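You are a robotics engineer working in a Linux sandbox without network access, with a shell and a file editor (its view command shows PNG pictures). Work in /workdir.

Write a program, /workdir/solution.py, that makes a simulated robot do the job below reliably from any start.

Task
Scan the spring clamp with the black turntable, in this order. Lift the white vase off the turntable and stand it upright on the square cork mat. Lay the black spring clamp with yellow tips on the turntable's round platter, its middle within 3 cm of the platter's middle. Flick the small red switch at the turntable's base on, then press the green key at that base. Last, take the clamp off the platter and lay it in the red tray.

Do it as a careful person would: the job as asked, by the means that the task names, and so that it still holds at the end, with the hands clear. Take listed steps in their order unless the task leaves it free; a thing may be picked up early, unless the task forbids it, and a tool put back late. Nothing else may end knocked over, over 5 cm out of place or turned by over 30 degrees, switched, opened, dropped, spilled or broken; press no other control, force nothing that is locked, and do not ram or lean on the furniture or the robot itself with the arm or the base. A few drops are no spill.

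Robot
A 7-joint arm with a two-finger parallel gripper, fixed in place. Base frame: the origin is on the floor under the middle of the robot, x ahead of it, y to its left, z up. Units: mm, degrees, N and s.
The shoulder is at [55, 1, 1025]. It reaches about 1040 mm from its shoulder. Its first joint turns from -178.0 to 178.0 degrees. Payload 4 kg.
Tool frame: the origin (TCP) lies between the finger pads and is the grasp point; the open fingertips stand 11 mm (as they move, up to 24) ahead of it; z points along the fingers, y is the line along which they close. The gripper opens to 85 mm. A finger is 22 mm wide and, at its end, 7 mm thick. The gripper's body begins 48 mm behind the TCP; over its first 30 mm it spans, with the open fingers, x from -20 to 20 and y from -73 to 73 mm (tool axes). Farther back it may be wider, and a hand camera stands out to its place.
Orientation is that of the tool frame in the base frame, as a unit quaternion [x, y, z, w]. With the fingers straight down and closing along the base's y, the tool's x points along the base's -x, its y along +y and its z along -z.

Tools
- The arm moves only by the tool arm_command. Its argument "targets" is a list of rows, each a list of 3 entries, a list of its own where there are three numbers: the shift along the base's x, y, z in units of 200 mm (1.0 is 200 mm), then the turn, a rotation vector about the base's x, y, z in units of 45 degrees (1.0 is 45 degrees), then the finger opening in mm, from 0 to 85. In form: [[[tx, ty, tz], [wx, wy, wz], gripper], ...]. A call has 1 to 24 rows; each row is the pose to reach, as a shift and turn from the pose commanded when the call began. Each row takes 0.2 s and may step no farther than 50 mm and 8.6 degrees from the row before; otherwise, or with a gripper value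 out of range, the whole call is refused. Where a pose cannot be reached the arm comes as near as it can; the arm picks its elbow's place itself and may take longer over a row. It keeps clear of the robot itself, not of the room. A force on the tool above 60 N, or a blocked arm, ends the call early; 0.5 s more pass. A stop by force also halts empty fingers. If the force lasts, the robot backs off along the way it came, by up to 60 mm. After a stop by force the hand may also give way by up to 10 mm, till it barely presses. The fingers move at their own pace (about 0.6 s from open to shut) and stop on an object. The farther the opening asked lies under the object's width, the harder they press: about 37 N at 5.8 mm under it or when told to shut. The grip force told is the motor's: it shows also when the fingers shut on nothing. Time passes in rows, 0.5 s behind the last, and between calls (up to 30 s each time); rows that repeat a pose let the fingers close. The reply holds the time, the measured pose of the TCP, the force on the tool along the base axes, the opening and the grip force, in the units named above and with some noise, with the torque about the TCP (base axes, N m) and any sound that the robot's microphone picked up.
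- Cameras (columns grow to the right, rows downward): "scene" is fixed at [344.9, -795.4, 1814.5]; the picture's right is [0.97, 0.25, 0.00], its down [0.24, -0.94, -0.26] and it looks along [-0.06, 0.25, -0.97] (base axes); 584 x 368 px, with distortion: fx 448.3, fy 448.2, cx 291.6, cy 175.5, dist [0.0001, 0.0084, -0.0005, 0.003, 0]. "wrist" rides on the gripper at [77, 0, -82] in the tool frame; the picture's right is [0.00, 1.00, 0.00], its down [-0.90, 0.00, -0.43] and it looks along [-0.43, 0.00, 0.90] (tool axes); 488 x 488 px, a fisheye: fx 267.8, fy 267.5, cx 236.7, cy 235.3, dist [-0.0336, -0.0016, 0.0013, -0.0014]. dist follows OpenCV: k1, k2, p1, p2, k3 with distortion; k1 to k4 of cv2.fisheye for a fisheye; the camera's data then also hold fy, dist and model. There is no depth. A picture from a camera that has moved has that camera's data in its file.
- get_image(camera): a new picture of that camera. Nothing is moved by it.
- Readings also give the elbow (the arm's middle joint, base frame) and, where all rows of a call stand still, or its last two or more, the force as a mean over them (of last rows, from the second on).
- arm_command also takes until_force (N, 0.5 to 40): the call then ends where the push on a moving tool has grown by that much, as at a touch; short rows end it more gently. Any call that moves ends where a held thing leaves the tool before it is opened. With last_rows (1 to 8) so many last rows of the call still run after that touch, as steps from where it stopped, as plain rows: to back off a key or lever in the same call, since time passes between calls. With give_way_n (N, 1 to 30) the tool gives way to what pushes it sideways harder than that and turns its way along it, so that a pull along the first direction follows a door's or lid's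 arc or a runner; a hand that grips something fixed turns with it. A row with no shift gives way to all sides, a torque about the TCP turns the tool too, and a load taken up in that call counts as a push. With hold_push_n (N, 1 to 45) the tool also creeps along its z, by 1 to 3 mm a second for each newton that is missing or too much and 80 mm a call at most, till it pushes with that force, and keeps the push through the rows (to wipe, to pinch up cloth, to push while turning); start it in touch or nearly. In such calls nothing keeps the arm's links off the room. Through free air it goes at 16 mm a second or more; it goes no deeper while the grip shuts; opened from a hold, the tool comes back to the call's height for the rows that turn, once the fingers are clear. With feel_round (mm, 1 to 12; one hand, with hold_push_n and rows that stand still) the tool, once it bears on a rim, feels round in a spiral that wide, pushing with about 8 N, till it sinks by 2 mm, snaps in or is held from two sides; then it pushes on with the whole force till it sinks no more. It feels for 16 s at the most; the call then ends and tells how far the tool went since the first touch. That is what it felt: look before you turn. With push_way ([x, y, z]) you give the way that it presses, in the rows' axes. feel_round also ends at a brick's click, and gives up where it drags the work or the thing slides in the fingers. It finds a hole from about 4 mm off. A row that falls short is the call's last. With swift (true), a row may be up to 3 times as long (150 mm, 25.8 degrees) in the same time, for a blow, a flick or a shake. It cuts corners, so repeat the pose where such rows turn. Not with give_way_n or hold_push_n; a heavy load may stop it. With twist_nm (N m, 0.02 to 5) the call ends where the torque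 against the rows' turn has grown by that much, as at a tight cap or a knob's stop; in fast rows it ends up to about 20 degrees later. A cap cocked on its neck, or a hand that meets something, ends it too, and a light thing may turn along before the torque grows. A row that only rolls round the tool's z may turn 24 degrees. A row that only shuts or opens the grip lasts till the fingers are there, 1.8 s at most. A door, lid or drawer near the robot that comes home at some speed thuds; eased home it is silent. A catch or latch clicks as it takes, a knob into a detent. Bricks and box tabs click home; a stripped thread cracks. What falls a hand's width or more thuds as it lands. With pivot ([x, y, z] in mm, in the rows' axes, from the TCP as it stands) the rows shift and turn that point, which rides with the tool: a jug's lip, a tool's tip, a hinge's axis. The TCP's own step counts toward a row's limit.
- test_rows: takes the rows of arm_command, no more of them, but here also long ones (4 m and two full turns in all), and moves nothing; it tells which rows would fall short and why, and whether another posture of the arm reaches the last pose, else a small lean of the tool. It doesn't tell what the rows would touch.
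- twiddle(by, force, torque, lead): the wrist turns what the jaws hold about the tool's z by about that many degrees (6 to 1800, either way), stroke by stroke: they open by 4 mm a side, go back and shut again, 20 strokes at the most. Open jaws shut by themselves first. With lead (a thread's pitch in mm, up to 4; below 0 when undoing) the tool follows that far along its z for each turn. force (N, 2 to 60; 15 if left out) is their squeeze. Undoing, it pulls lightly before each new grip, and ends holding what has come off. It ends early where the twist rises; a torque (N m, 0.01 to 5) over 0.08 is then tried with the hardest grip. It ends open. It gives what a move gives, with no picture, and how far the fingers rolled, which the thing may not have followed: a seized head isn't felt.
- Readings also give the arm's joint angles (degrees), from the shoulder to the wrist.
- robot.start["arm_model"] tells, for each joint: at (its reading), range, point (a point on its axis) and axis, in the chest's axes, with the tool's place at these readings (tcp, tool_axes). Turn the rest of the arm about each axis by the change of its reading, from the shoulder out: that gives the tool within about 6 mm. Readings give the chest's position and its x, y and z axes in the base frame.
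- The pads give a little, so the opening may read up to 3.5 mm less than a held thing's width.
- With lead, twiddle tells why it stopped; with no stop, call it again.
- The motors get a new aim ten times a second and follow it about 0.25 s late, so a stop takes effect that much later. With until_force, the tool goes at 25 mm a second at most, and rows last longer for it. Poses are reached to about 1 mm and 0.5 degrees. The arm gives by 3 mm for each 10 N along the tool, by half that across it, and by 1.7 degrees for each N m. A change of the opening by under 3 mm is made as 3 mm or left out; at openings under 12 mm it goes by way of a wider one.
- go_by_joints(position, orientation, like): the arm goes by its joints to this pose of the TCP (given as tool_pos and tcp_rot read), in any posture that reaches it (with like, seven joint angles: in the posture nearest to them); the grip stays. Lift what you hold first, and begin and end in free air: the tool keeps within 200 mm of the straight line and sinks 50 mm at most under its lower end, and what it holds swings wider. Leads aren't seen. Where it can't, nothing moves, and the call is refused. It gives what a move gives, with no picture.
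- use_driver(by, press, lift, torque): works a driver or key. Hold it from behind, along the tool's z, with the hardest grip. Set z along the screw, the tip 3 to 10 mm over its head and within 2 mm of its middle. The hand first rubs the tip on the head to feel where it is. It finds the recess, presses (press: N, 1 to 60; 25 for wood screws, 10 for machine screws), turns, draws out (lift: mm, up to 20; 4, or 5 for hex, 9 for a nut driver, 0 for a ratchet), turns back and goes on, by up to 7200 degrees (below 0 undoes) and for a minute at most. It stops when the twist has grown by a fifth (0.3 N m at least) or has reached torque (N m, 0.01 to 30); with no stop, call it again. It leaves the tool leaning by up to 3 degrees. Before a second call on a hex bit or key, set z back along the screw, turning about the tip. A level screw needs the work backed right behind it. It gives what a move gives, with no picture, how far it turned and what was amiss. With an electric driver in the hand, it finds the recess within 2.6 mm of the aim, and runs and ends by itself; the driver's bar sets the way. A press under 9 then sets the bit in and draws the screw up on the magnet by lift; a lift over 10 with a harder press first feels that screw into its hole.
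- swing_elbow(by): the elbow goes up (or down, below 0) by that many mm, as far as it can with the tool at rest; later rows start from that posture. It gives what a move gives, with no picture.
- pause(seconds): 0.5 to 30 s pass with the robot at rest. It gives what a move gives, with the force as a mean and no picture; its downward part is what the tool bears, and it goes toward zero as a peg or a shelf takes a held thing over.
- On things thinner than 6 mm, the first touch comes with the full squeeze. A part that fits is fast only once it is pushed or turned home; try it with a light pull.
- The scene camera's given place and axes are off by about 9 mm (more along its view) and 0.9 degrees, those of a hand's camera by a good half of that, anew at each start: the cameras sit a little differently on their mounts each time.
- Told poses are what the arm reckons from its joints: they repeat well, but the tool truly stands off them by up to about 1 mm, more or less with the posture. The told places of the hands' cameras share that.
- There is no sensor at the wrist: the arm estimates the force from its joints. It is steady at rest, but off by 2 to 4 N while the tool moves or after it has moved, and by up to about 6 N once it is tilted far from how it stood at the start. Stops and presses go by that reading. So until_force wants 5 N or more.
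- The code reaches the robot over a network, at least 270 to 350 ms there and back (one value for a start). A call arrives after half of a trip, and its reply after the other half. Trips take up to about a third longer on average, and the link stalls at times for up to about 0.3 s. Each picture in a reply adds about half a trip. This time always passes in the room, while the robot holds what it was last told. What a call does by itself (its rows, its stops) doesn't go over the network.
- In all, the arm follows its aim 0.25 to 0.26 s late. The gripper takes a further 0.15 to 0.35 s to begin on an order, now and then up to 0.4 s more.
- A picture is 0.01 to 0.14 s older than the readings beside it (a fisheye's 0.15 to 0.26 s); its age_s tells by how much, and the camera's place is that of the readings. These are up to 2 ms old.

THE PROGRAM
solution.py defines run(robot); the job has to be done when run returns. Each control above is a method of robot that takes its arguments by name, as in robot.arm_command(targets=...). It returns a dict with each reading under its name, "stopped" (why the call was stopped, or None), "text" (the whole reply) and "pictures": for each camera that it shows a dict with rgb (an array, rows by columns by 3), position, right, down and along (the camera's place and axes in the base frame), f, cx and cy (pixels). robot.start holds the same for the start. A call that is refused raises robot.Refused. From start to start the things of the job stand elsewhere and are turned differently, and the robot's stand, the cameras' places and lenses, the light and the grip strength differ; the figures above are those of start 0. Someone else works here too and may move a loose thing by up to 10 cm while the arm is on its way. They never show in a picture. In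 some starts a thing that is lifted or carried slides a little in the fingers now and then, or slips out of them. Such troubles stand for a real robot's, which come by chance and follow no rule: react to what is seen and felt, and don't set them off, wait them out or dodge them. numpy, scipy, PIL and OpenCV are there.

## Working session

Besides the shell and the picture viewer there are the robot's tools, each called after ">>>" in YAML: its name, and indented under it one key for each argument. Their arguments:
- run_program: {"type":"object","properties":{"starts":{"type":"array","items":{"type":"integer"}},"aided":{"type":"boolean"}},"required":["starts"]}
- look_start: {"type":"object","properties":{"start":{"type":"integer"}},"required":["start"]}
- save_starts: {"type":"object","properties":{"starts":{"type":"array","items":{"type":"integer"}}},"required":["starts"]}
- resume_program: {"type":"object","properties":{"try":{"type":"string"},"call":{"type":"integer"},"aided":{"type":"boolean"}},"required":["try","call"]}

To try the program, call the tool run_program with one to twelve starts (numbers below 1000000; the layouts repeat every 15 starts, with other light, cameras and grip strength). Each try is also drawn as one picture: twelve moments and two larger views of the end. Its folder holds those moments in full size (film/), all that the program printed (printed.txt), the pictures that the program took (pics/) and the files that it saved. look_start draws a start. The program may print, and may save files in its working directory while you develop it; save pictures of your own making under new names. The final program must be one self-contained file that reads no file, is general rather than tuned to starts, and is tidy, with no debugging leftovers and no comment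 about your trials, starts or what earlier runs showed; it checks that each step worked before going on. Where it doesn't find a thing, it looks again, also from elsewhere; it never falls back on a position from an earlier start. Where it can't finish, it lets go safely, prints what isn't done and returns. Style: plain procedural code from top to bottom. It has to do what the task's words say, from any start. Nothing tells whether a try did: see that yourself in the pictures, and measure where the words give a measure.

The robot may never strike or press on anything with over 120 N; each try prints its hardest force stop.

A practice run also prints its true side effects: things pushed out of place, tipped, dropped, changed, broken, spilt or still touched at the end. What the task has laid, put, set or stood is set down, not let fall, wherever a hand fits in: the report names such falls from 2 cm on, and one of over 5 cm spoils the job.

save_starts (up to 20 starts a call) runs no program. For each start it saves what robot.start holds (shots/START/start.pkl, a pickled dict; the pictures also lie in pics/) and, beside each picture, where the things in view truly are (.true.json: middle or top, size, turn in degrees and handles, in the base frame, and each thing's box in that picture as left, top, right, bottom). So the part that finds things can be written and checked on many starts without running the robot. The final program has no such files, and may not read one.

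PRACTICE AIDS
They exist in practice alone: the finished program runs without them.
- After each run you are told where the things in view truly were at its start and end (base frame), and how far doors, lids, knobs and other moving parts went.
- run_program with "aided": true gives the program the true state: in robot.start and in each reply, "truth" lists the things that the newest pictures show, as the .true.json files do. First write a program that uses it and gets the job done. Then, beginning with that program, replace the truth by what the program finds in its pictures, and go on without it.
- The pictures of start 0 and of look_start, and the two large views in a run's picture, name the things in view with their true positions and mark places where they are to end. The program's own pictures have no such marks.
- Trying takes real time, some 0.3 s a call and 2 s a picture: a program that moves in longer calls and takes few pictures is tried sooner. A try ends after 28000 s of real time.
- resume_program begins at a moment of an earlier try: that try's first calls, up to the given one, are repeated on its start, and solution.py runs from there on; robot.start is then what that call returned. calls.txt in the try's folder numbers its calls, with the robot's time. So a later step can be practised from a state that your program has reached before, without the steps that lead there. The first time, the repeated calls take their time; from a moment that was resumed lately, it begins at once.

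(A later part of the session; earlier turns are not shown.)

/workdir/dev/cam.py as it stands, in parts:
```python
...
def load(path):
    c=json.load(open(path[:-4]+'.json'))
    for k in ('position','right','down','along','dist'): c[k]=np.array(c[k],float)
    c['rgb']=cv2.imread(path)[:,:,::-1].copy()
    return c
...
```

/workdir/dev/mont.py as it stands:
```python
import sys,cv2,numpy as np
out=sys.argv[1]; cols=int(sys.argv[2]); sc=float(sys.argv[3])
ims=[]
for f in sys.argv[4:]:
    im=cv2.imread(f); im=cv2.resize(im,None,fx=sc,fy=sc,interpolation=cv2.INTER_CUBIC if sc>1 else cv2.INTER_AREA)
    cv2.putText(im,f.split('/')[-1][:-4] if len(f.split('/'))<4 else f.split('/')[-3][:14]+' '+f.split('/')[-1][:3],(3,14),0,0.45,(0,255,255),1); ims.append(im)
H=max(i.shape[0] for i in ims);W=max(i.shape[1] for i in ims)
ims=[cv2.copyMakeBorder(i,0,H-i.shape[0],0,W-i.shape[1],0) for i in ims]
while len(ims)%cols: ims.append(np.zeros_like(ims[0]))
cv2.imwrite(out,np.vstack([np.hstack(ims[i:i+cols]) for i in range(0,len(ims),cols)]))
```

>>> run_program:
  starts: [0,3,7,12]
  aided: true

```text
start 0: the program ran to its end; ended at 192 s after 103 calls; force stops 0; side effects: turntable was pushed out of place; picture: runs/006_start0/film.png
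truly, at the start (base frame, mm): plaster vase model middle [526.0, -714.0, 837.0], turned 50.0 degrees; cork box liner middle [196.0, -596.0, 725.0], turned 82.0 degrees; spring clamp middle [325.0, -656.0, 732.0], turned -90.0 degrees; scanner platter top [520.0, -670.0, 787.0], turned 180.0 degrees; scanner turntable power switch middle [608.0, -538.0, 742.0], turned to -0.0 degrees (shut 0.0, open 50.0); scanner turntable scan key middle [435.0, -544.0, 748.0], slid to -0.0 (shut 0.0, open 4.0); reject tray middle [109.0, -852.0, 737.0], turned 28.0 degrees
truly, at the end (base frame, mm): plaster vase model middle [184.0, -590.0, 780.0], turned 30.0 degrees; cork box liner middle [196.0, -596.0, 725.0], turned 82.0 degrees; spring clamp middle [539.0, -658.0, 800.0], turned -59.0 degrees; scanner platter top [573.0, -671.0, 787.0], turned 177.0 degrees; scanner turntable power switch middle [669.0, -544.0, 742.0], turned to -0.0 degrees (shut 0.0, open 50.0); scanner turntable scan key middle [495.0, -541.0, 748.0], slid to -0.0 (shut 0.0, open 4.0); reject tray middle [109.0, -852.0, 737.0], turned 28.0 degrees; scanner turntable platter middle [573.0, -671.0, 782.0], turned to 0.4 degrees (shut 0.0, open 360.0); scanner turntable middle [573.0, -671.0, 747.0], turned 177.0 degrees; laser welder emergency stop middle [900.0, -580.0, 774.0], slid to 0.0 (shut 0.0, open 8.0); scanner turntable cord middle [544.0, -876.0, 733.0]
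truly, parts that move: scanner turntable power switch turns from 0 (shut) to 50 (open) degrees: -0 at the start, -0 to -0 on the way, -0 at the end; scanner turntable scan key slides from 0 (shut) to 4 (open) mm: -0 at the start, -0 to -0 on the way, -0 at the end; scanner turntable platter turns from 0 (shut) to 360 (open) degrees: 0 at the start, 0 to 2 on the way, 0.4 at the end; laser welder emergency stop slides from 0 (shut) to 8 (open) mm: 0 at the start, 0 to 0 on the way, 0 at the end
37.0
TILTED {'name': 'plaster vase model', 'centre': [180.0, -525.0, 837.0], 'size': [68.0, 68.0, 100.0], 'yaw': 29.0, 'tilt': 19, 'foot_top_z': [776.0, 899.0]}
TILTED {'name': 'plaster vase model', 'centre': [180.0, -525.0, 837.0], 'size': [68.0, 68.0, 100.0], 'yaw': 29.0, 'tilt': 19, 'foot_top_z': [776.0, 899.0]}
SLID vase [  4.  -16.7 -14.1] 58.0 [19] t 37.5
place vase [ 181. -579.  799.] cost 0 twist 1 lean 0
  touch [ 0.4 -0.5  0.5] [0.5 1.6 3.8] stopped in row 15: the force on the tool changed by as much as was ask
  set down True stopped in row 15: the force on the tool changed by as much as was asked; the commanded po 58.0 [181.6, -579.6, 800.0] [-76.5, 44.8, 3.6, 121.2, 6.3, -31.4, -5.7] t 45.9
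grasp clamp [ 304. -660.  745.] tilt 30 twist -20 room 20
  width 59.2 37.1
place clamp [ 522. -673.  812.] cost 0 twist -4 lean 0
  touch [-0.1 -0.8 -0.3] [1.4 0.3 1.2] stopped in row 18: the force on the tool changed by as much as was ask
  set down True stopped in row 18: the force on the tool changed by as much as was asked; the commanded po 59.2 [522.1, -674.3, 812.0] [-56.1, 63.8, -4.2, 51.0, 10.9, 35.5, -12.0] t 82.4
  under [ 0.7  0.2 -0.2] [ 1.   0.5 -1.5] None [-11.7, 75.0, 38.1, 64.7, 33.4, 28.5, -10.9]
  lift 6 [-0.4  0.9  6.4] [ 1.4  0.7 -3.1] None
  lift 10 [-0.3  0.7  9.5] [ 1.1  2.4 -2. ] None
  lift 14 [ 0.5  1.2 15.1] [ 0.5  2.1 -2.4] None
  lift 17 [-0.2  1.8 15.8] [ 1.2  3.  -1.1] None
  lift 20 [-0.3  1.6 20.4] [ 1.8  2.1 -1.5] None
  under [ 0.1  0.4 -0.4] [ 0.4  0.1 -0.9] None [-11.9, 75.0, 37.5, 64.6, 34.7, 29.0, -12.0]
  lift 6 [0.2 0.5 6.4] [ 0.7  1.3 -1.4] None
  lift 10 [-0.2  1.4 10.3] [ 0.4  0.7 -1.2] None
  lift 14 [-0.1  1.5 14. ] [-0.3  2.4 -0.8] None
  lift 17 [ 0.4  1.3 17.2] [-0.2  2.1  0. ] None
  lift 20 [-0.2  2.4 19.4] [-1.1  1.8 -0.1] None
  under [0.3 0.2 0.2] [1.  0.8 0.5] None [-11.9, 74.9, 37.7, 64.6, 33.8, 28.8, -10.9]
  lift 6 [-0.3  0.3  6.3] [ 1.5  0.8 -0.1] None
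  lift 10 [ 0.7  1.4 10.7] [ 0.9  0.  -1.3] None
  lift 14 [ 0.1  0.8 13.8] [-0.3 -0.8 -2.2] None
  lift 17 [-0.8  2.1 17.2] [-0.1 -0.5 -2.2] None
  lift 20 [ 0.4  2.3 19. ] [-0.6 -1.9 -1.7] None
  under [0.3 0.2 0.4] [ 0.6 -0.2 -0.3] None [-12.0, 74.8, 37.3, 64.7, 34.8, 28.8, -12.1]
  lift 6 [-0.1  0.3  5.7] [ 0.4 -0.1 -0.9] None
  lift 10 [-0.1  1.4  9.8] [-0.6  0.4  0. ] None
  lift 14 [-0.2  1.3 14.4] [0.3 0.1 0.7] None
  lift 17 [ 0.2  1.4 16.7] [0.7 0.4 1. ] None
  lift 20 [ 0.1  2.6 19.6] [0.1 0.8 1.4] None
TROUBLE the switch does not stay on

start 3: the program ran to its end; ended at 187 s after 96 calls; force stops 0; side effects: none; picture: runs/006_start3/film.png
truly, at the start (base frame, mm): plaster vase model middle [611.0, -593.0, 837.0], turned -157.0 degrees; cork box liner middle [193.0, -538.0, 725.0], turned -57.0 degrees; spring clamp middle [374.0, -582.0, 732.0], turned -90.0 degrees; scanner platter top [620.0, -620.0, 787.0], turned 180.0 degrees; scanner turntable power switch middle [708.0, -488.0, 742.0], turned to -0.0 degrees (shut 0.0, open 50.0); scanner turntable scan key middle [535.0, -494.0, 748.0], slid to -0.0 (shut 0.0, open 4.0); reject tray middle [327.0, -800.0, 737.0], turned 21.0 degrees
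truly, at the end (base frame, mm): plaster vase model middle [193.0, -538.0, 780.0], turned -170.0 degrees; cork box liner middle [193.0, -538.0, 725.0], turned -57.0 degrees; spring clamp middle [348.0, -835.0, 736.0], turned -139.0 degrees; scanner platter top [621.0, -621.0, 787.0], turned 179.0 degrees; scanner turntable power switch middle [710.0, -489.0, 753.0], turned to 50.0 degrees (shut 0.0, open 50.0); reject tray middle [328.0, -794.0, 737.0], turned 22.0 degrees; scanner turntable platter middle [621.0, -621.0, 782.0], turned to -0.2 degrees (shut 0.0, open 360.0); scanner turntable cord middle [623.0, -826.0, 730.0]; scanner turntable middle [621.0, -621.0, 747.0], turned 179.0 degrees; scanner turntable plug middle [620.0, -930.0, 732.0], turned 180.0 degrees
truly, parts that move: scanner turntable power switch turns from 0 (shut) to 50 (open) degrees: -0 at the start, -0 to 50 on the way, 50 at the end; scanner turntable scan key slides from 0 (shut) to 4 (open) mm: -0 at the start, -0 to 4 on the way, -0 at the end; scanner turntable platter turns from 0 (shut) to 360 (open) degrees: 0 at the start, -0.3 to 0 on the way, -0.2 at the end; laser welder emergency stop slides from 0 (shut) to 8 (open) mm: 0 at the start, 0 to 0 on the way, 0 at the end
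 'yaw': 175.0, 'tilt': 20, 'foot_top_z': [776.0, 899.0]}
TILTED {'name': 'plaster vase model', 'centre': [176.0, -468.0, 837.0], 'size': [68.0, 68.0, 100.0], 'yaw': 175.0, 'tilt': 20, 'foot_top_z': [776.0, 899.0]}
SLID vase [  4.4 -16.9 -14.5] 58.4 [20] t 38.1
place vase [ 188. -529.  799.] cost 1 twist 16 lean 0
  touch [ 0.  -0.1  0.1] [-0.3 -1.1  3.5] stopped in row 15: the force on the tool changed by as much as was ask
  set down True stopped in row 15: the force on the tool changed by as much as was asked; the commanded po 58.4 [187.9, -529.5, 799.4] [-96.5, 45.0, -13.1, 127.1, 21.4, -33.5, 8.0] t 46.6
grasp clamp [ 353. -586.  745.] tilt 30 twist -27 room 36
  width 59.1 41.7
place clamp [ 623. -623.  812.] cost 0 twist -2 lean 0
  touch [ 0.1 -0.1  0.1] [ 1.2 -1.6  0.9] stopped in row 19: the force on the tool changed by as much as was ask
  set down True stopped in row 19: the force on the tool changed by as much as was asked; the commanded po 59.1 [623.0, -623.4, 812.2] [-50.5, 68.1, -10.4, 41.8, 16.1, 40.9, -10.3] t 84.6
  under [-0.2 -0.5 -0. ] [1.6 1.  0.7] None [-11.0, 83.0, 37.2, 37.8, 21.9, 49.4, -1.0]
  lift 6 [-0.5  1.3  4.1] [ 2.4 -0.1 -5.7] None
  lift 10 [-0.4  1.8  5. ] [ 2.9  2.2 -9.4] None
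  lift 14 [-0.4  1.8  9.1] [ 4.   0.2 -9.8] None
  lift 17 [ 0.9 -0.  25.7] [ 1.7 -0.1 -8.7] click
  key 3.5549162604200433 -2.69 click [2.6, 73.1, 52.5, 89.5, -4.5, 13.5, -74.0]
  key 4.354916260419998 -4.8 None [2.6, 73.2, 52.6, 89.4, -4.5, 13.4, -74.1]
  key 4.754916260420032 -7.33 None [2.4, 73.1, 52.5, 89.3, -4.5, 13.4, -73.9]
  key 4.854916260419998 -9.58 None [2.4, 73.1, 52.5, 89.3, -4.5, 13.4, -73.9]
grasp clamp [ 624. -624.  812.] tilt 30 twist -1 room 190
  width 59.1 42.1
place clamp [ 321. -815.  773.] cost 51 twist -72 lean 20
TILTED {'name': 'spring clamp', 'centre': [343.0, -830.0, 818.0], 'size': [152.0, 43.0, 23.0], 'yaw': -141.0, 'tilt': 21, 'foot_top_z': [786.0, 850.0], 'handles': [[357.0, -792.0, 804.0]]}
TILTED {'name': 'spring clamp', 'centre': [343.0, -830.0, 818.0], 'size': [152.0, 43.0, 23.0], 'yaw': -141.0, 'tilt': 21, 'foot_top_z': [786.0, 850.0], 'handles': [[357.0, -792.0, 804.0]]}
SLID clamp [2.9 6.4 3.3] 58.4 [21] t 169.6
  set down False None 58.4 [320.8, -813.9, 761.1] [-54.2, 84.2, 41.3, 23.5, -5.7, 52.9, -90.5] t 177.4
MOVED clamp [ 327. -819.  736.] -> [ 334. -819.  724.] -140 -139 tool [ 303.1 -747.8  875.5] t 185.7
MOVED tray [ 327. -800.  720.] -> [ 328. -794.  720.] 21 22 tool [ 303.1 -747.8  875.5] t 185.7

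start 7: the program ran to its end; ended at 117 s after 58 calls; force stops 0; side effects: turntable was pushed out of place; picture: runs/006_start7/film.png
truly, at the start (base frame, mm): plaster vase model middle [574.0, 476.0, 837.0], turned -129.0 degrees; cork box liner middle [445.0, 84.0, 725.0], turned 110.0 degrees; spring clamp middle [463.0, 220.0, 732.0], turned 0.0 degrees; scanner platter top [520.0, 470.0, 787.0], turned -90.0 degrees; scanner turntable power switch middle [387.0, 558.0, 742.0], turned to -0.0 degrees (shut 0.0, open 50.0); scanner turntable scan key middle [394.0, 385.0, 748.0], slid to -0.0 (shut 0.0, open 4.0); reject tray middle [706.0, 210.0, 737.0], turned 24.0 degrees; scanner turntable platter middle [520.0, 470.0, 782.0], turned to 0.0 degrees (shut 0.0, open 360.0); scanner turntable middle [520.0, 470.0, 747.0], turned -90.0 degrees
truly, at the end (base frame, mm): plaster vase model middle [442.0, 70.0, 780.0], turned -99.0 degrees; cork box liner middle [445.0, 84.0, 725.0], turned 110.0 degrees; spring clamp middle [546.0, 464.0, 774.0], turned 29.0 degrees; scanner platter top [540.0, 607.0, 787.0], turned -76.0 degrees; scanner turntable power switch middle [443.0, 733.0, 742.0], turned to -0.0 degrees (shut 0.0, open 50.0); reject tray middle [706.0, 210.0, 737.0], turned 24.0 degrees; scanner turntable platter middle [540.0, 607.0, 782.0], turned to 33.2 degrees (shut 0.0, open 360.0); scanner turntable middle [540.0, 607.0, 747.0], turned -109.0 degrees; scanner turntable cord middle [728.0, 517.0, 736.0]; scanner turntable plug middle [830.0, 470.0, 732.0], turned -90.0 degrees
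truly, parts that move: scanner turntable power switch turns from 0 (shut) to 50 (open) degrees: -0 at the start, -0 to -0 on the way, -0 at the end; scanner turntable scan key slides from 0 (shut) to 4 (open) mm: -0 at the start, -0 to -0 on the way, -0 at the end; scanner turntable platter turns from 0 (shut) to 360 (open) degrees: 0 at the start, 0 to 33.2 on the way, 33.2 at the end; laser welder emergency stop slides from 0 (shut) to 8 (open) mm: 0 at the start, 0 to 0 on the way, 0 at the end
asked; the commanded po 59.3 [439.5, 60.4, 798.1] [-70.3, 81.7, -77.4, 125.1, 67.3, 33.3, 32.2] t 55.7
grasp clamp [467. 199. 745.] tilt 25 twist -26 room 9
  width 58.7 42.0
place clamp [524. 474. 812.] cost 0 twist 4 lean 0
  set down False None 59.7 [528.2, 461.1, 835.0] [21.3, 52.8, -42.7, 85.8, 59.5, 37.9, -38.9] t 88.3
TILTED {'name': 'spring clamp', 'centre': [529.0, 475.0, 776.0], 'size': [152.0, 43.0, 23.0], 'yaw': 33.0, 'tilt': 32, 'foot_top_z': [727.0, 825.0], 'handles': [[516.0, 441.0, 754.0]]}
TILTED {'name': 'spring clamp', 'centre': [529.0, 475.0, 776.0], 'size': [152.0, 43.0, 23.0], 'yaw': 33.0, 'tilt': 32, 'foot_top_z': [727.0, 825.0], 'handles': [[516.0, 441.0, 754.0]]}
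MOVED clamp [525. 457. 810.] -> [540. 457. 764.] 49 33 tool [470.8 403.4 948.9] t 94.8
grasp clamp [544. 460. 789.] tilt 20 twist -11 room 3
TILTED {'name': 'spring clamp', 'centre': [529.0, 475.0, 776.0], 'size': [152.0, 43.0, 23.0], 'yaw': 33.0, 'tilt': 32, 'foot_top_z': [727.0, 825.0], 'handles': [[516.0, 441.0, 754.0]]}
TILTED {'name': 'spring clamp', 'centre': [529.0, 475.0, 776.0], 'size': [152.0, 43.0, 23.0], 'yaw': 33.0, 'tilt': 32, 'foot_top_z': [727.0, 825.0], 'handles': [[516.0, 441.0, 754.0]]}
TILTED {'name': 'spring clamp', 'centre': [529.0, 475.0, 776.0], 'size': [152.0, 43.0, 23.0], 'yaw': 33.0, 'tilt': 32, 'foot_top_z': [727.0, 825.0], 'handles': [[516.0, 441.0, 754.0]]}
TILTED {'name': 'spring clamp', 'centre': [529.0, 475.0, 776.0], 'size': [152.0, 43.0, 23.0], 'yaw': 33.0, 'tilt': 32, 'foot_top_z': [727.0, 825.0], 'handles': [[516.0, 441.0, 754.0]]}
TILTED {'name': 'spring clamp', 'centre': [529.0, 475.0, 776.0], 'size': [152.0, 43.0, 23.0], 'yaw': 33.0, 'tilt': 31, 'foot_top_z': [727.0, 825.0], 'handles': [[516.0, 441.0, 754.0]]}
TILTED {'name': 'spring clamp', 'centre': [529.0, 475.0, 776.0], 'size': [152.0, 43.0, 23.0], 'yaw': 33.0, 'tilt': 31, 'foot_top_z': [727.0, 825.0], 'handles': [[516.0, 441.0, 754.0]]}
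  width 38.0 41.7
  pick failed None t 114.2
TILTED {'name': 'spring clamp', 'centre': [546.0, 464.0, 774.0], 'size': [152.0, 43.0, 23.0], 'yaw': 29.0, 'tilt': 30, 'foot_top_z': [728.0, 820.0], 'handles': [[529.0, 431.0, 753.0]]}
TILTED {'name': 'spring clamp', 'centre': [546.0, 464.0, 774.0], 'size': [152.0, 43.0, 23.0], 'yaw': 29.0, 'tilt': 30, 'foot_top_z': [728.0, 820.0], 'handles': [[529.0, 431.0, 753.0]]}
MOVED clamp [540. 457. 764.] -> [556. 446. 762.] 33 29 tool [485.9 404.6 902.9] t 116.0
TROUBLE the hand finds no way to grasp the clamp

start 12: the program ran to its end; ended at 59 s after 29 calls; force stops 0; side effects: none; picture: runs/006_start12/film.png
truly, at the start (base frame, mm): plaster vase model middle [828.0, 2.0, 837.0], turned -132.0 degrees; cork box liner middle [523.0, -258.0, 725.0], turned -22.0 degrees; spring clamp middle [626.0, -192.0, 732.0], turned -45.0 degrees; scanner platter top [771.0, -35.0, 787.0], turned -135.0 degrees; scanner turntable power switch middle [739.0, 121.0, 742.0], turned to -0.0 degrees (shut 0.0, open 50.0); scanner turntable scan key middle [622.0, -6.0, 748.0], slid to -0.0 (shut 0.0, open 4.0); reject tray middle [743.0, -318.0, 737.0], turned -135.0 degrees; scanner turntable platter middle [771.0, -35.0, 782.0], turned to 0.0 degrees (shut 0.0, open 360.0)
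truly, at the end (base frame, mm): plaster vase model middle [512.0, -265.0, 780.0], turned -132.0 degrees; cork box liner middle [523.0, -258.0, 725.0], turned -22.0 degrees; spring clamp middle [626.0, -192.0, 732.0], turned -45.0 degrees; scanner platter top [771.0, -35.0, 787.0], turned -137.0 degrees; scanner turntable power switch middle [739.0, 121.0, 742.0], turned to -0.0 degrees (shut 0.0, open 50.0); scanner turntable scan key middle [622.0, -6.0, 748.0], slid to -0.0 (shut 0.0, open 4.0); reject tray middle [743.0, -318.0, 737.0], turned -135.0 degrees; scanner turntable platter middle [771.0, -35.0, 782.0], turned to -2.4 degrees (shut 0.0, open 360.0); scanner turntable middle [771.0, -35.0, 747.0], turned -135.0 degrees; scanner turntable cord middle [918.0, -178.0, 730.0]
truly, parts that move: scanner turntable power switch turns from 0 (shut) to 50 (open) degrees: -0 at the start, -0 to -0 on the way, -0 at the end; scanner turntable scan key slides from 0 (shut) to 4 (open) mm: -0 at the start, -0 to -0 on the way, -0 at the end; scanner turntable platter turns from 0 (shut) to 360 (open) degrees: 0 at the start, -2.4 to 0 on the way, -2.4 at the end; laser welder emergency stop slides from 0 (shut) to 8 (open) mm: 0 at the start, 0 to 0 on the way, 0 at the end
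grasp vase [819.   2. 856.] tilt 45 twist 0 room 176
  width 58.1 24.6
TILTED {'name': 'plaster vase model', 'centre': [460.0, -224.0, 832.0], 'size': [68.0, 68.0, 100.0], 'yaw': -162.0, 'tilt': 21, 'foot_top_z': [768.0, 896.0]}
TILTED {'name': 'plaster vase model', 'centre': [460.0, -224.0, 832.0], 'size': [68.0, 68.0, 100.0], 'yaw': -162.0, 'tilt': 21, 'foot_top_z': [768.0, 896.0]}
SLID vase [ 15.6 -10.4 -22.6] 55.5 [21] t 39.1
place vase [ 501. -267.  799.] cost 1 twist 34 lean 0
SLID vase [ 3.2  0.6 -6.1] 55.5 [2] t 42.5
  touch [-0.6 -0.5  4.8] [0.9 0.3 2.3] stopped in row 12: the force on the tool changed by as much as was ask
  set down True stopped in row 12: the force on the tool changed by as much as was asked; the commanded po 55.5 [500.6, -267.0, 803.7] [-81.3, 54.3, -43.2, 123.9, 21.2, -14.7, 40.9] t 47.8
TROUBLE the hand finds no way to grasp the clamp
```

```bash
cd /workdir; cat > dev/tr.py <<'E'
import sys,pickle,numpy as np
for r in sys.argv[2:]:
    print(r)
    last=None
    for i,d in enumerate(pickle.load(open(r+'/dump.pkl','rb'))):
        t=[t for t in d['truth'] if sys.argv[1] in t['name']]
        v=t and (t[0].get('top') or t[0]['centre'])
        if i<11: print(' ',i,d['tag'],d['reading']['time'],d['tool'][0],d['reading']['joint angles'],d['reading']['elbow'],v)
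E
python3 dev/tr.py "scanner platter" runs/006_start0 runs/006_start7
```

```text
runs/006_start0
  0 turntable 4.8 [ 520.9 -567.5  967. ] [-46.1, 48.6, -10.7, 55.2, 36.4, 60.6, -64.0] [274.2, -230.0, 1304.0] [520.0, -670.0, 787.0]
  1 turntable 8.8 [ 424.3 -634.7  967.3] [-87.6, 56.5, -50.7, 53.8, 23.9, 57.9, 33.8] [66.9, -348.0, 1261.1] [520.0, -670.0, 787.0]
  2 turntable 12.5 [ 428.1 -536.   899. ] [-47.4, 37.8, 11.5, 116.3, 9.6, -29.2, -13.8] [231.0, -194.0, 1355.9] [520.0, -670.0, 787.0]
  3 vase 16.1 [ 485.3 -650.   966. ] [-59.5, 52.1, -7.4, 45.3, 7.2, 57.1, -3.0] [224.1, -289.0, 1284.2] [520.0, -670.0, 787.0]
  4 vase 20.7 [ 485.4 -653.3  919.6] [-58.7, 46.1, -3.0, 78.5, 9.6, 10.7, -7.9] [213.0, -261.0, 1317.1] [520.0, -670.0, 787.0]
  5 vase 24.1 [ 503.7 -679.6  887.7] [-58.9, 52.4, -3.5, 71.7, 9.4, 11.2, -7.5] [227.0, -288.1, 1282.1] [520.0, -670.0, 787.0]
  6 vase 27.5 [ 521.  -705.6  855.7] [-58.3, 58.7, -3.0, 64.0, 9.3, 12.4, -7.3] [243.9, -308.0, 1244.2] [520.0, -670.0, 787.0]
  7 mat 37.5 [ 179.4 -521.9  858.9] [-78.9, 30.3, -2.1, 112.5, 4.9, 11.7, -4.5] [96.0, -209.0, 1387.7] [520.0, -670.0, 787.0]
  8 mat 40.2 [ 181.  -578.9  821.3] [-76.3, 41.4, 3.6, 121.2, 6.4, -27.7, -5.6] [121.0, -271.9, 1340.0] [520.0, -670.0, 787.0]
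  9 vase 53.2 [ 167.8 -515.4  910.4] [-83.8, 24.1, -7.2, 110.6, 8.4, 20.3, -7.1] [73.1, -170.0, 1408.9] [520.0, -670.0, 787.0]
  10 clamp 56.0 [ 277.8 -585.1  858.9] [-73.1, 38.8, -5.5, 94.7, 10.0, 21.4, -8.9] [130.9, -253.0, 1352.9] [520.0, -670.0, 787.0]
runs/006_start7
  0 turntable 7.4 [418.5 478.2 967.2] [69.9, 35.6, 4.1, 79.4, 31.5, 58.6, -86.3] [149.1, 229.0, 1367.1] [520.0, 470.0, 787.0]
  1 turntable 12.4 [529.9 367.8 966.5] [-3.4, 45.8, -52.4, 78.6, 10.4, 53.2, 56.8] [357.0, -25.9, 1322.0] [520.0, 470.0, 787.0]
  2 turntable 19.7 [363.4 426.5 899.3] [56.2, 41.5, -34.5, 121.6, 102.1, 70.0, -149.1] [219.2, 226.2, 1343.0] [520.0, 470.0, 787.0]
  3 vase 23.7 [518.3 423.8 966.2] [6.0, 50.7, -73.2, 85.9, 67.2, 60.4, -45.5] [381.0, 24.0, 1295.9] [520.0, 470.0, 787.0]
  4 vase 28.5 [520.7 426.7 919.5] [5.2, 46.7, -59.5, 109.5, 109.7, 36.2, -90.6] [362.0, 18.9, 1317.0] [520.0, 470.0, 787.0]
  5 vase 31.9 [543.3 447.8 887.7] [8.4, 52.7, -57.0, 105.2, 114.6, 37.5, -92.0] [389.0, 40.1, 1284.1] [520.0, 470.0, 787.0]
  6 vase 35.3 [567.4 469.6 855.9] [11.2, 58.3, -54.7, 99.6, 117.3, 37.2, -91.1] [409.9, 60.9, 1251.0] [520.0, 470.0, 787.0]
  7 mat 47.4 [422.1  11.5 859.3] [-68.3, 62.9, -86.7, 122.0, 55.5, 50.1, 28.9] [186.9, -350.0, 1221.9] [520.0, 470.0, 787.0]
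  8 mat 50.0 [440.1  60.6 821.2] [-70.6, 79.7, -81.0, 125.1, 64.5, 35.5, 31.5] [186.9, -392.9, 1107.0] [520.0, 470.0, 787.0]
  9 vase 63.6 [392.   59.5 919. ] [-51.8, 18.0, -74.0, 129.7, 36.4, 34.6, -37.7] [129.1, -104.2, 1427.1] [520.0, 470.0, 787.0]
  10 clamp 66.3 [415.3 176.  870.4] [-15.1, 29.4, -55.8, 124.8, 54.0, 32.9, -52.5] [253.1, -60.1, 1393.8] [520.0, 470.0, 787.0]
```

```bash
cd /workdir; sed -i 's/if i<11:/if i>10 and i<20:/' dev/tr.py; python3 dev/tr.py "scanner platter" runs/006_start0 runs/006_start7 | cut -c1-150; ls runs/006_start7/film; python3 dev/mont.py /tmp/a.png 3 0.8 $(ls runs/006_start7/film/*.png | sed -n 7,12p)
```

```text
runs/006_start0
  11 clamp 60.9 [ 303.5 -615.   823.1] [-51.8, 46.6, 17.1, 90.5, 6.4, 17.7, -35.0] [244.8, -245.0, 1312.0] [520.0, -670.0, 787.0]
  12 clamp 64.3 [ 304.1 -638.3  783.4] [-53.9, 52.5, 16.1, 86.4, 5.8, 15.7, -34.5] [252.9, -274.1, 1280.0] [520.0, -670.0, 787.0]
  13 clamp 67.7 [ 304.3 -660.   745.1] [-56.3, 58.0, 14.7, 81.8, 5.3, 14.4, -33.5] [254.0, -301.0, 1247.1] [520.0, -670.0, 787.0]
  14 turntable 76.0 [ 522.6 -673.7  834.4] [-56.9, 62.3, -5.5, 50.1, 10.6, 38.0, -10.8] [259.0, -315.0, 1221.0] [573.0, -671.0, 787.0]
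  15 clamp 88.7 [ 477.6 -608.3  925.8] [-59.7, 47.4, -8.6, 62.9, 9.0, 44.3, -5.2] [210.9, -269.9, 1310.1] [573.0, -671.0, 787.0]
  16 turntable 94.4 [ 539.4 -463.6  820.1] [4.5, 66.5, 54.7, 90.2, -1.4, 17.9, -72.2] [446.9, 22.1, 1188.1] [573.0, -671.0, 787.0]
  17 switch 94.4 [ 539.4 -463.6  820.1] [4.5, 66.5, 54.7, 90.2, -1.4, 17.9, -72.2] [446.9, 22.1, 1188.1] [573.0, -671.0, 787.0]
  18 turntable 101.3 [ 607.5 -531.8  769.1] [-9.6, 74.3, 38.9, 67.2, 33.5, 28.1, -12.3] [459.1, -73.9, 1134.8] [573.0, -671.0, 787.0]
  19 turntable 119.8 [ 539.4 -463.5  820.4] [4.4, 66.4, 54.8, 90.2, -2.3, 17.9, -71.2] [446.9, 21.9, 1187.9] [573.0, -671.0, 787.0]
runs/006_start7
  11 clamp 71.9 [429.3 198.8 826.1] [28.5, 28.4, -14.5, 130.6, 87.1, 22.5, -122.9] [238.2, 90.0, 1395.9] [520.0, 470.0, 787.0]
  12 clamp 75.1 [448.1 199.5 786.5] [27.2, 36.0, -13.8, 128.8, 101.8, 23.1, -135.6] [282.0, 108.1, 1365.9] [520.0, 470.0, 787.0]
  13 clamp 78.5 [467.5 198.5 744.7] [24.2, 44.3, -15.8, 126.9, 114.9, 27.5, -146.3] [329.0, 115.0, 1327.1] [520.0, 470.0, 787.0]
  14 clamp 94.8 [470.8 403.4 948.9] [11.3, 35.7, -52.0, 97.2, 49.2, 41.3, -39.8] [298.1, 40.0, 1369.0] [540.0, 607.0, 787.0]
  15 clamp 99.9 [518.4 443.  873.6] [23.5, 48.4, -42.1, 82.8, 52.0, 47.8, -49.5] [349.0, 118.0, 1308.0] [540.0, 607.0, 787.0]
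  16 clamp 103.2 [531.2 451.5 831.1] [24.9, 52.9, -39.3, 81.3, 53.8, 44.4, -50.2] [364.9, 133.7, 1282.1] [540.0, 607.0, 787.0]
  17 clamp 106.5 [544.1 460.1 789.5] [26.0, 57.8, -37.5, 79.0, 56.8, 41.7, -51.3] [381.1, 149.0, 1252.1] [540.0, 607.0, 787.0]
  18 clamp 116.0 [485.9 404.6 902.9] [14.2, 39.7, -46.5, 98.4, 54.5, 36.3, -44.2] [319.2, 58.1, 1352.0] [540.0, 607.0, 787.0]
00_0s.png
01_12s.png
02_20s.png
03_32s.png
04_46s.png
05_58s.png
06_64s.png
07_75s.png
08_87s.png
09_100s.png
10_106s.png
11_117s.png
```

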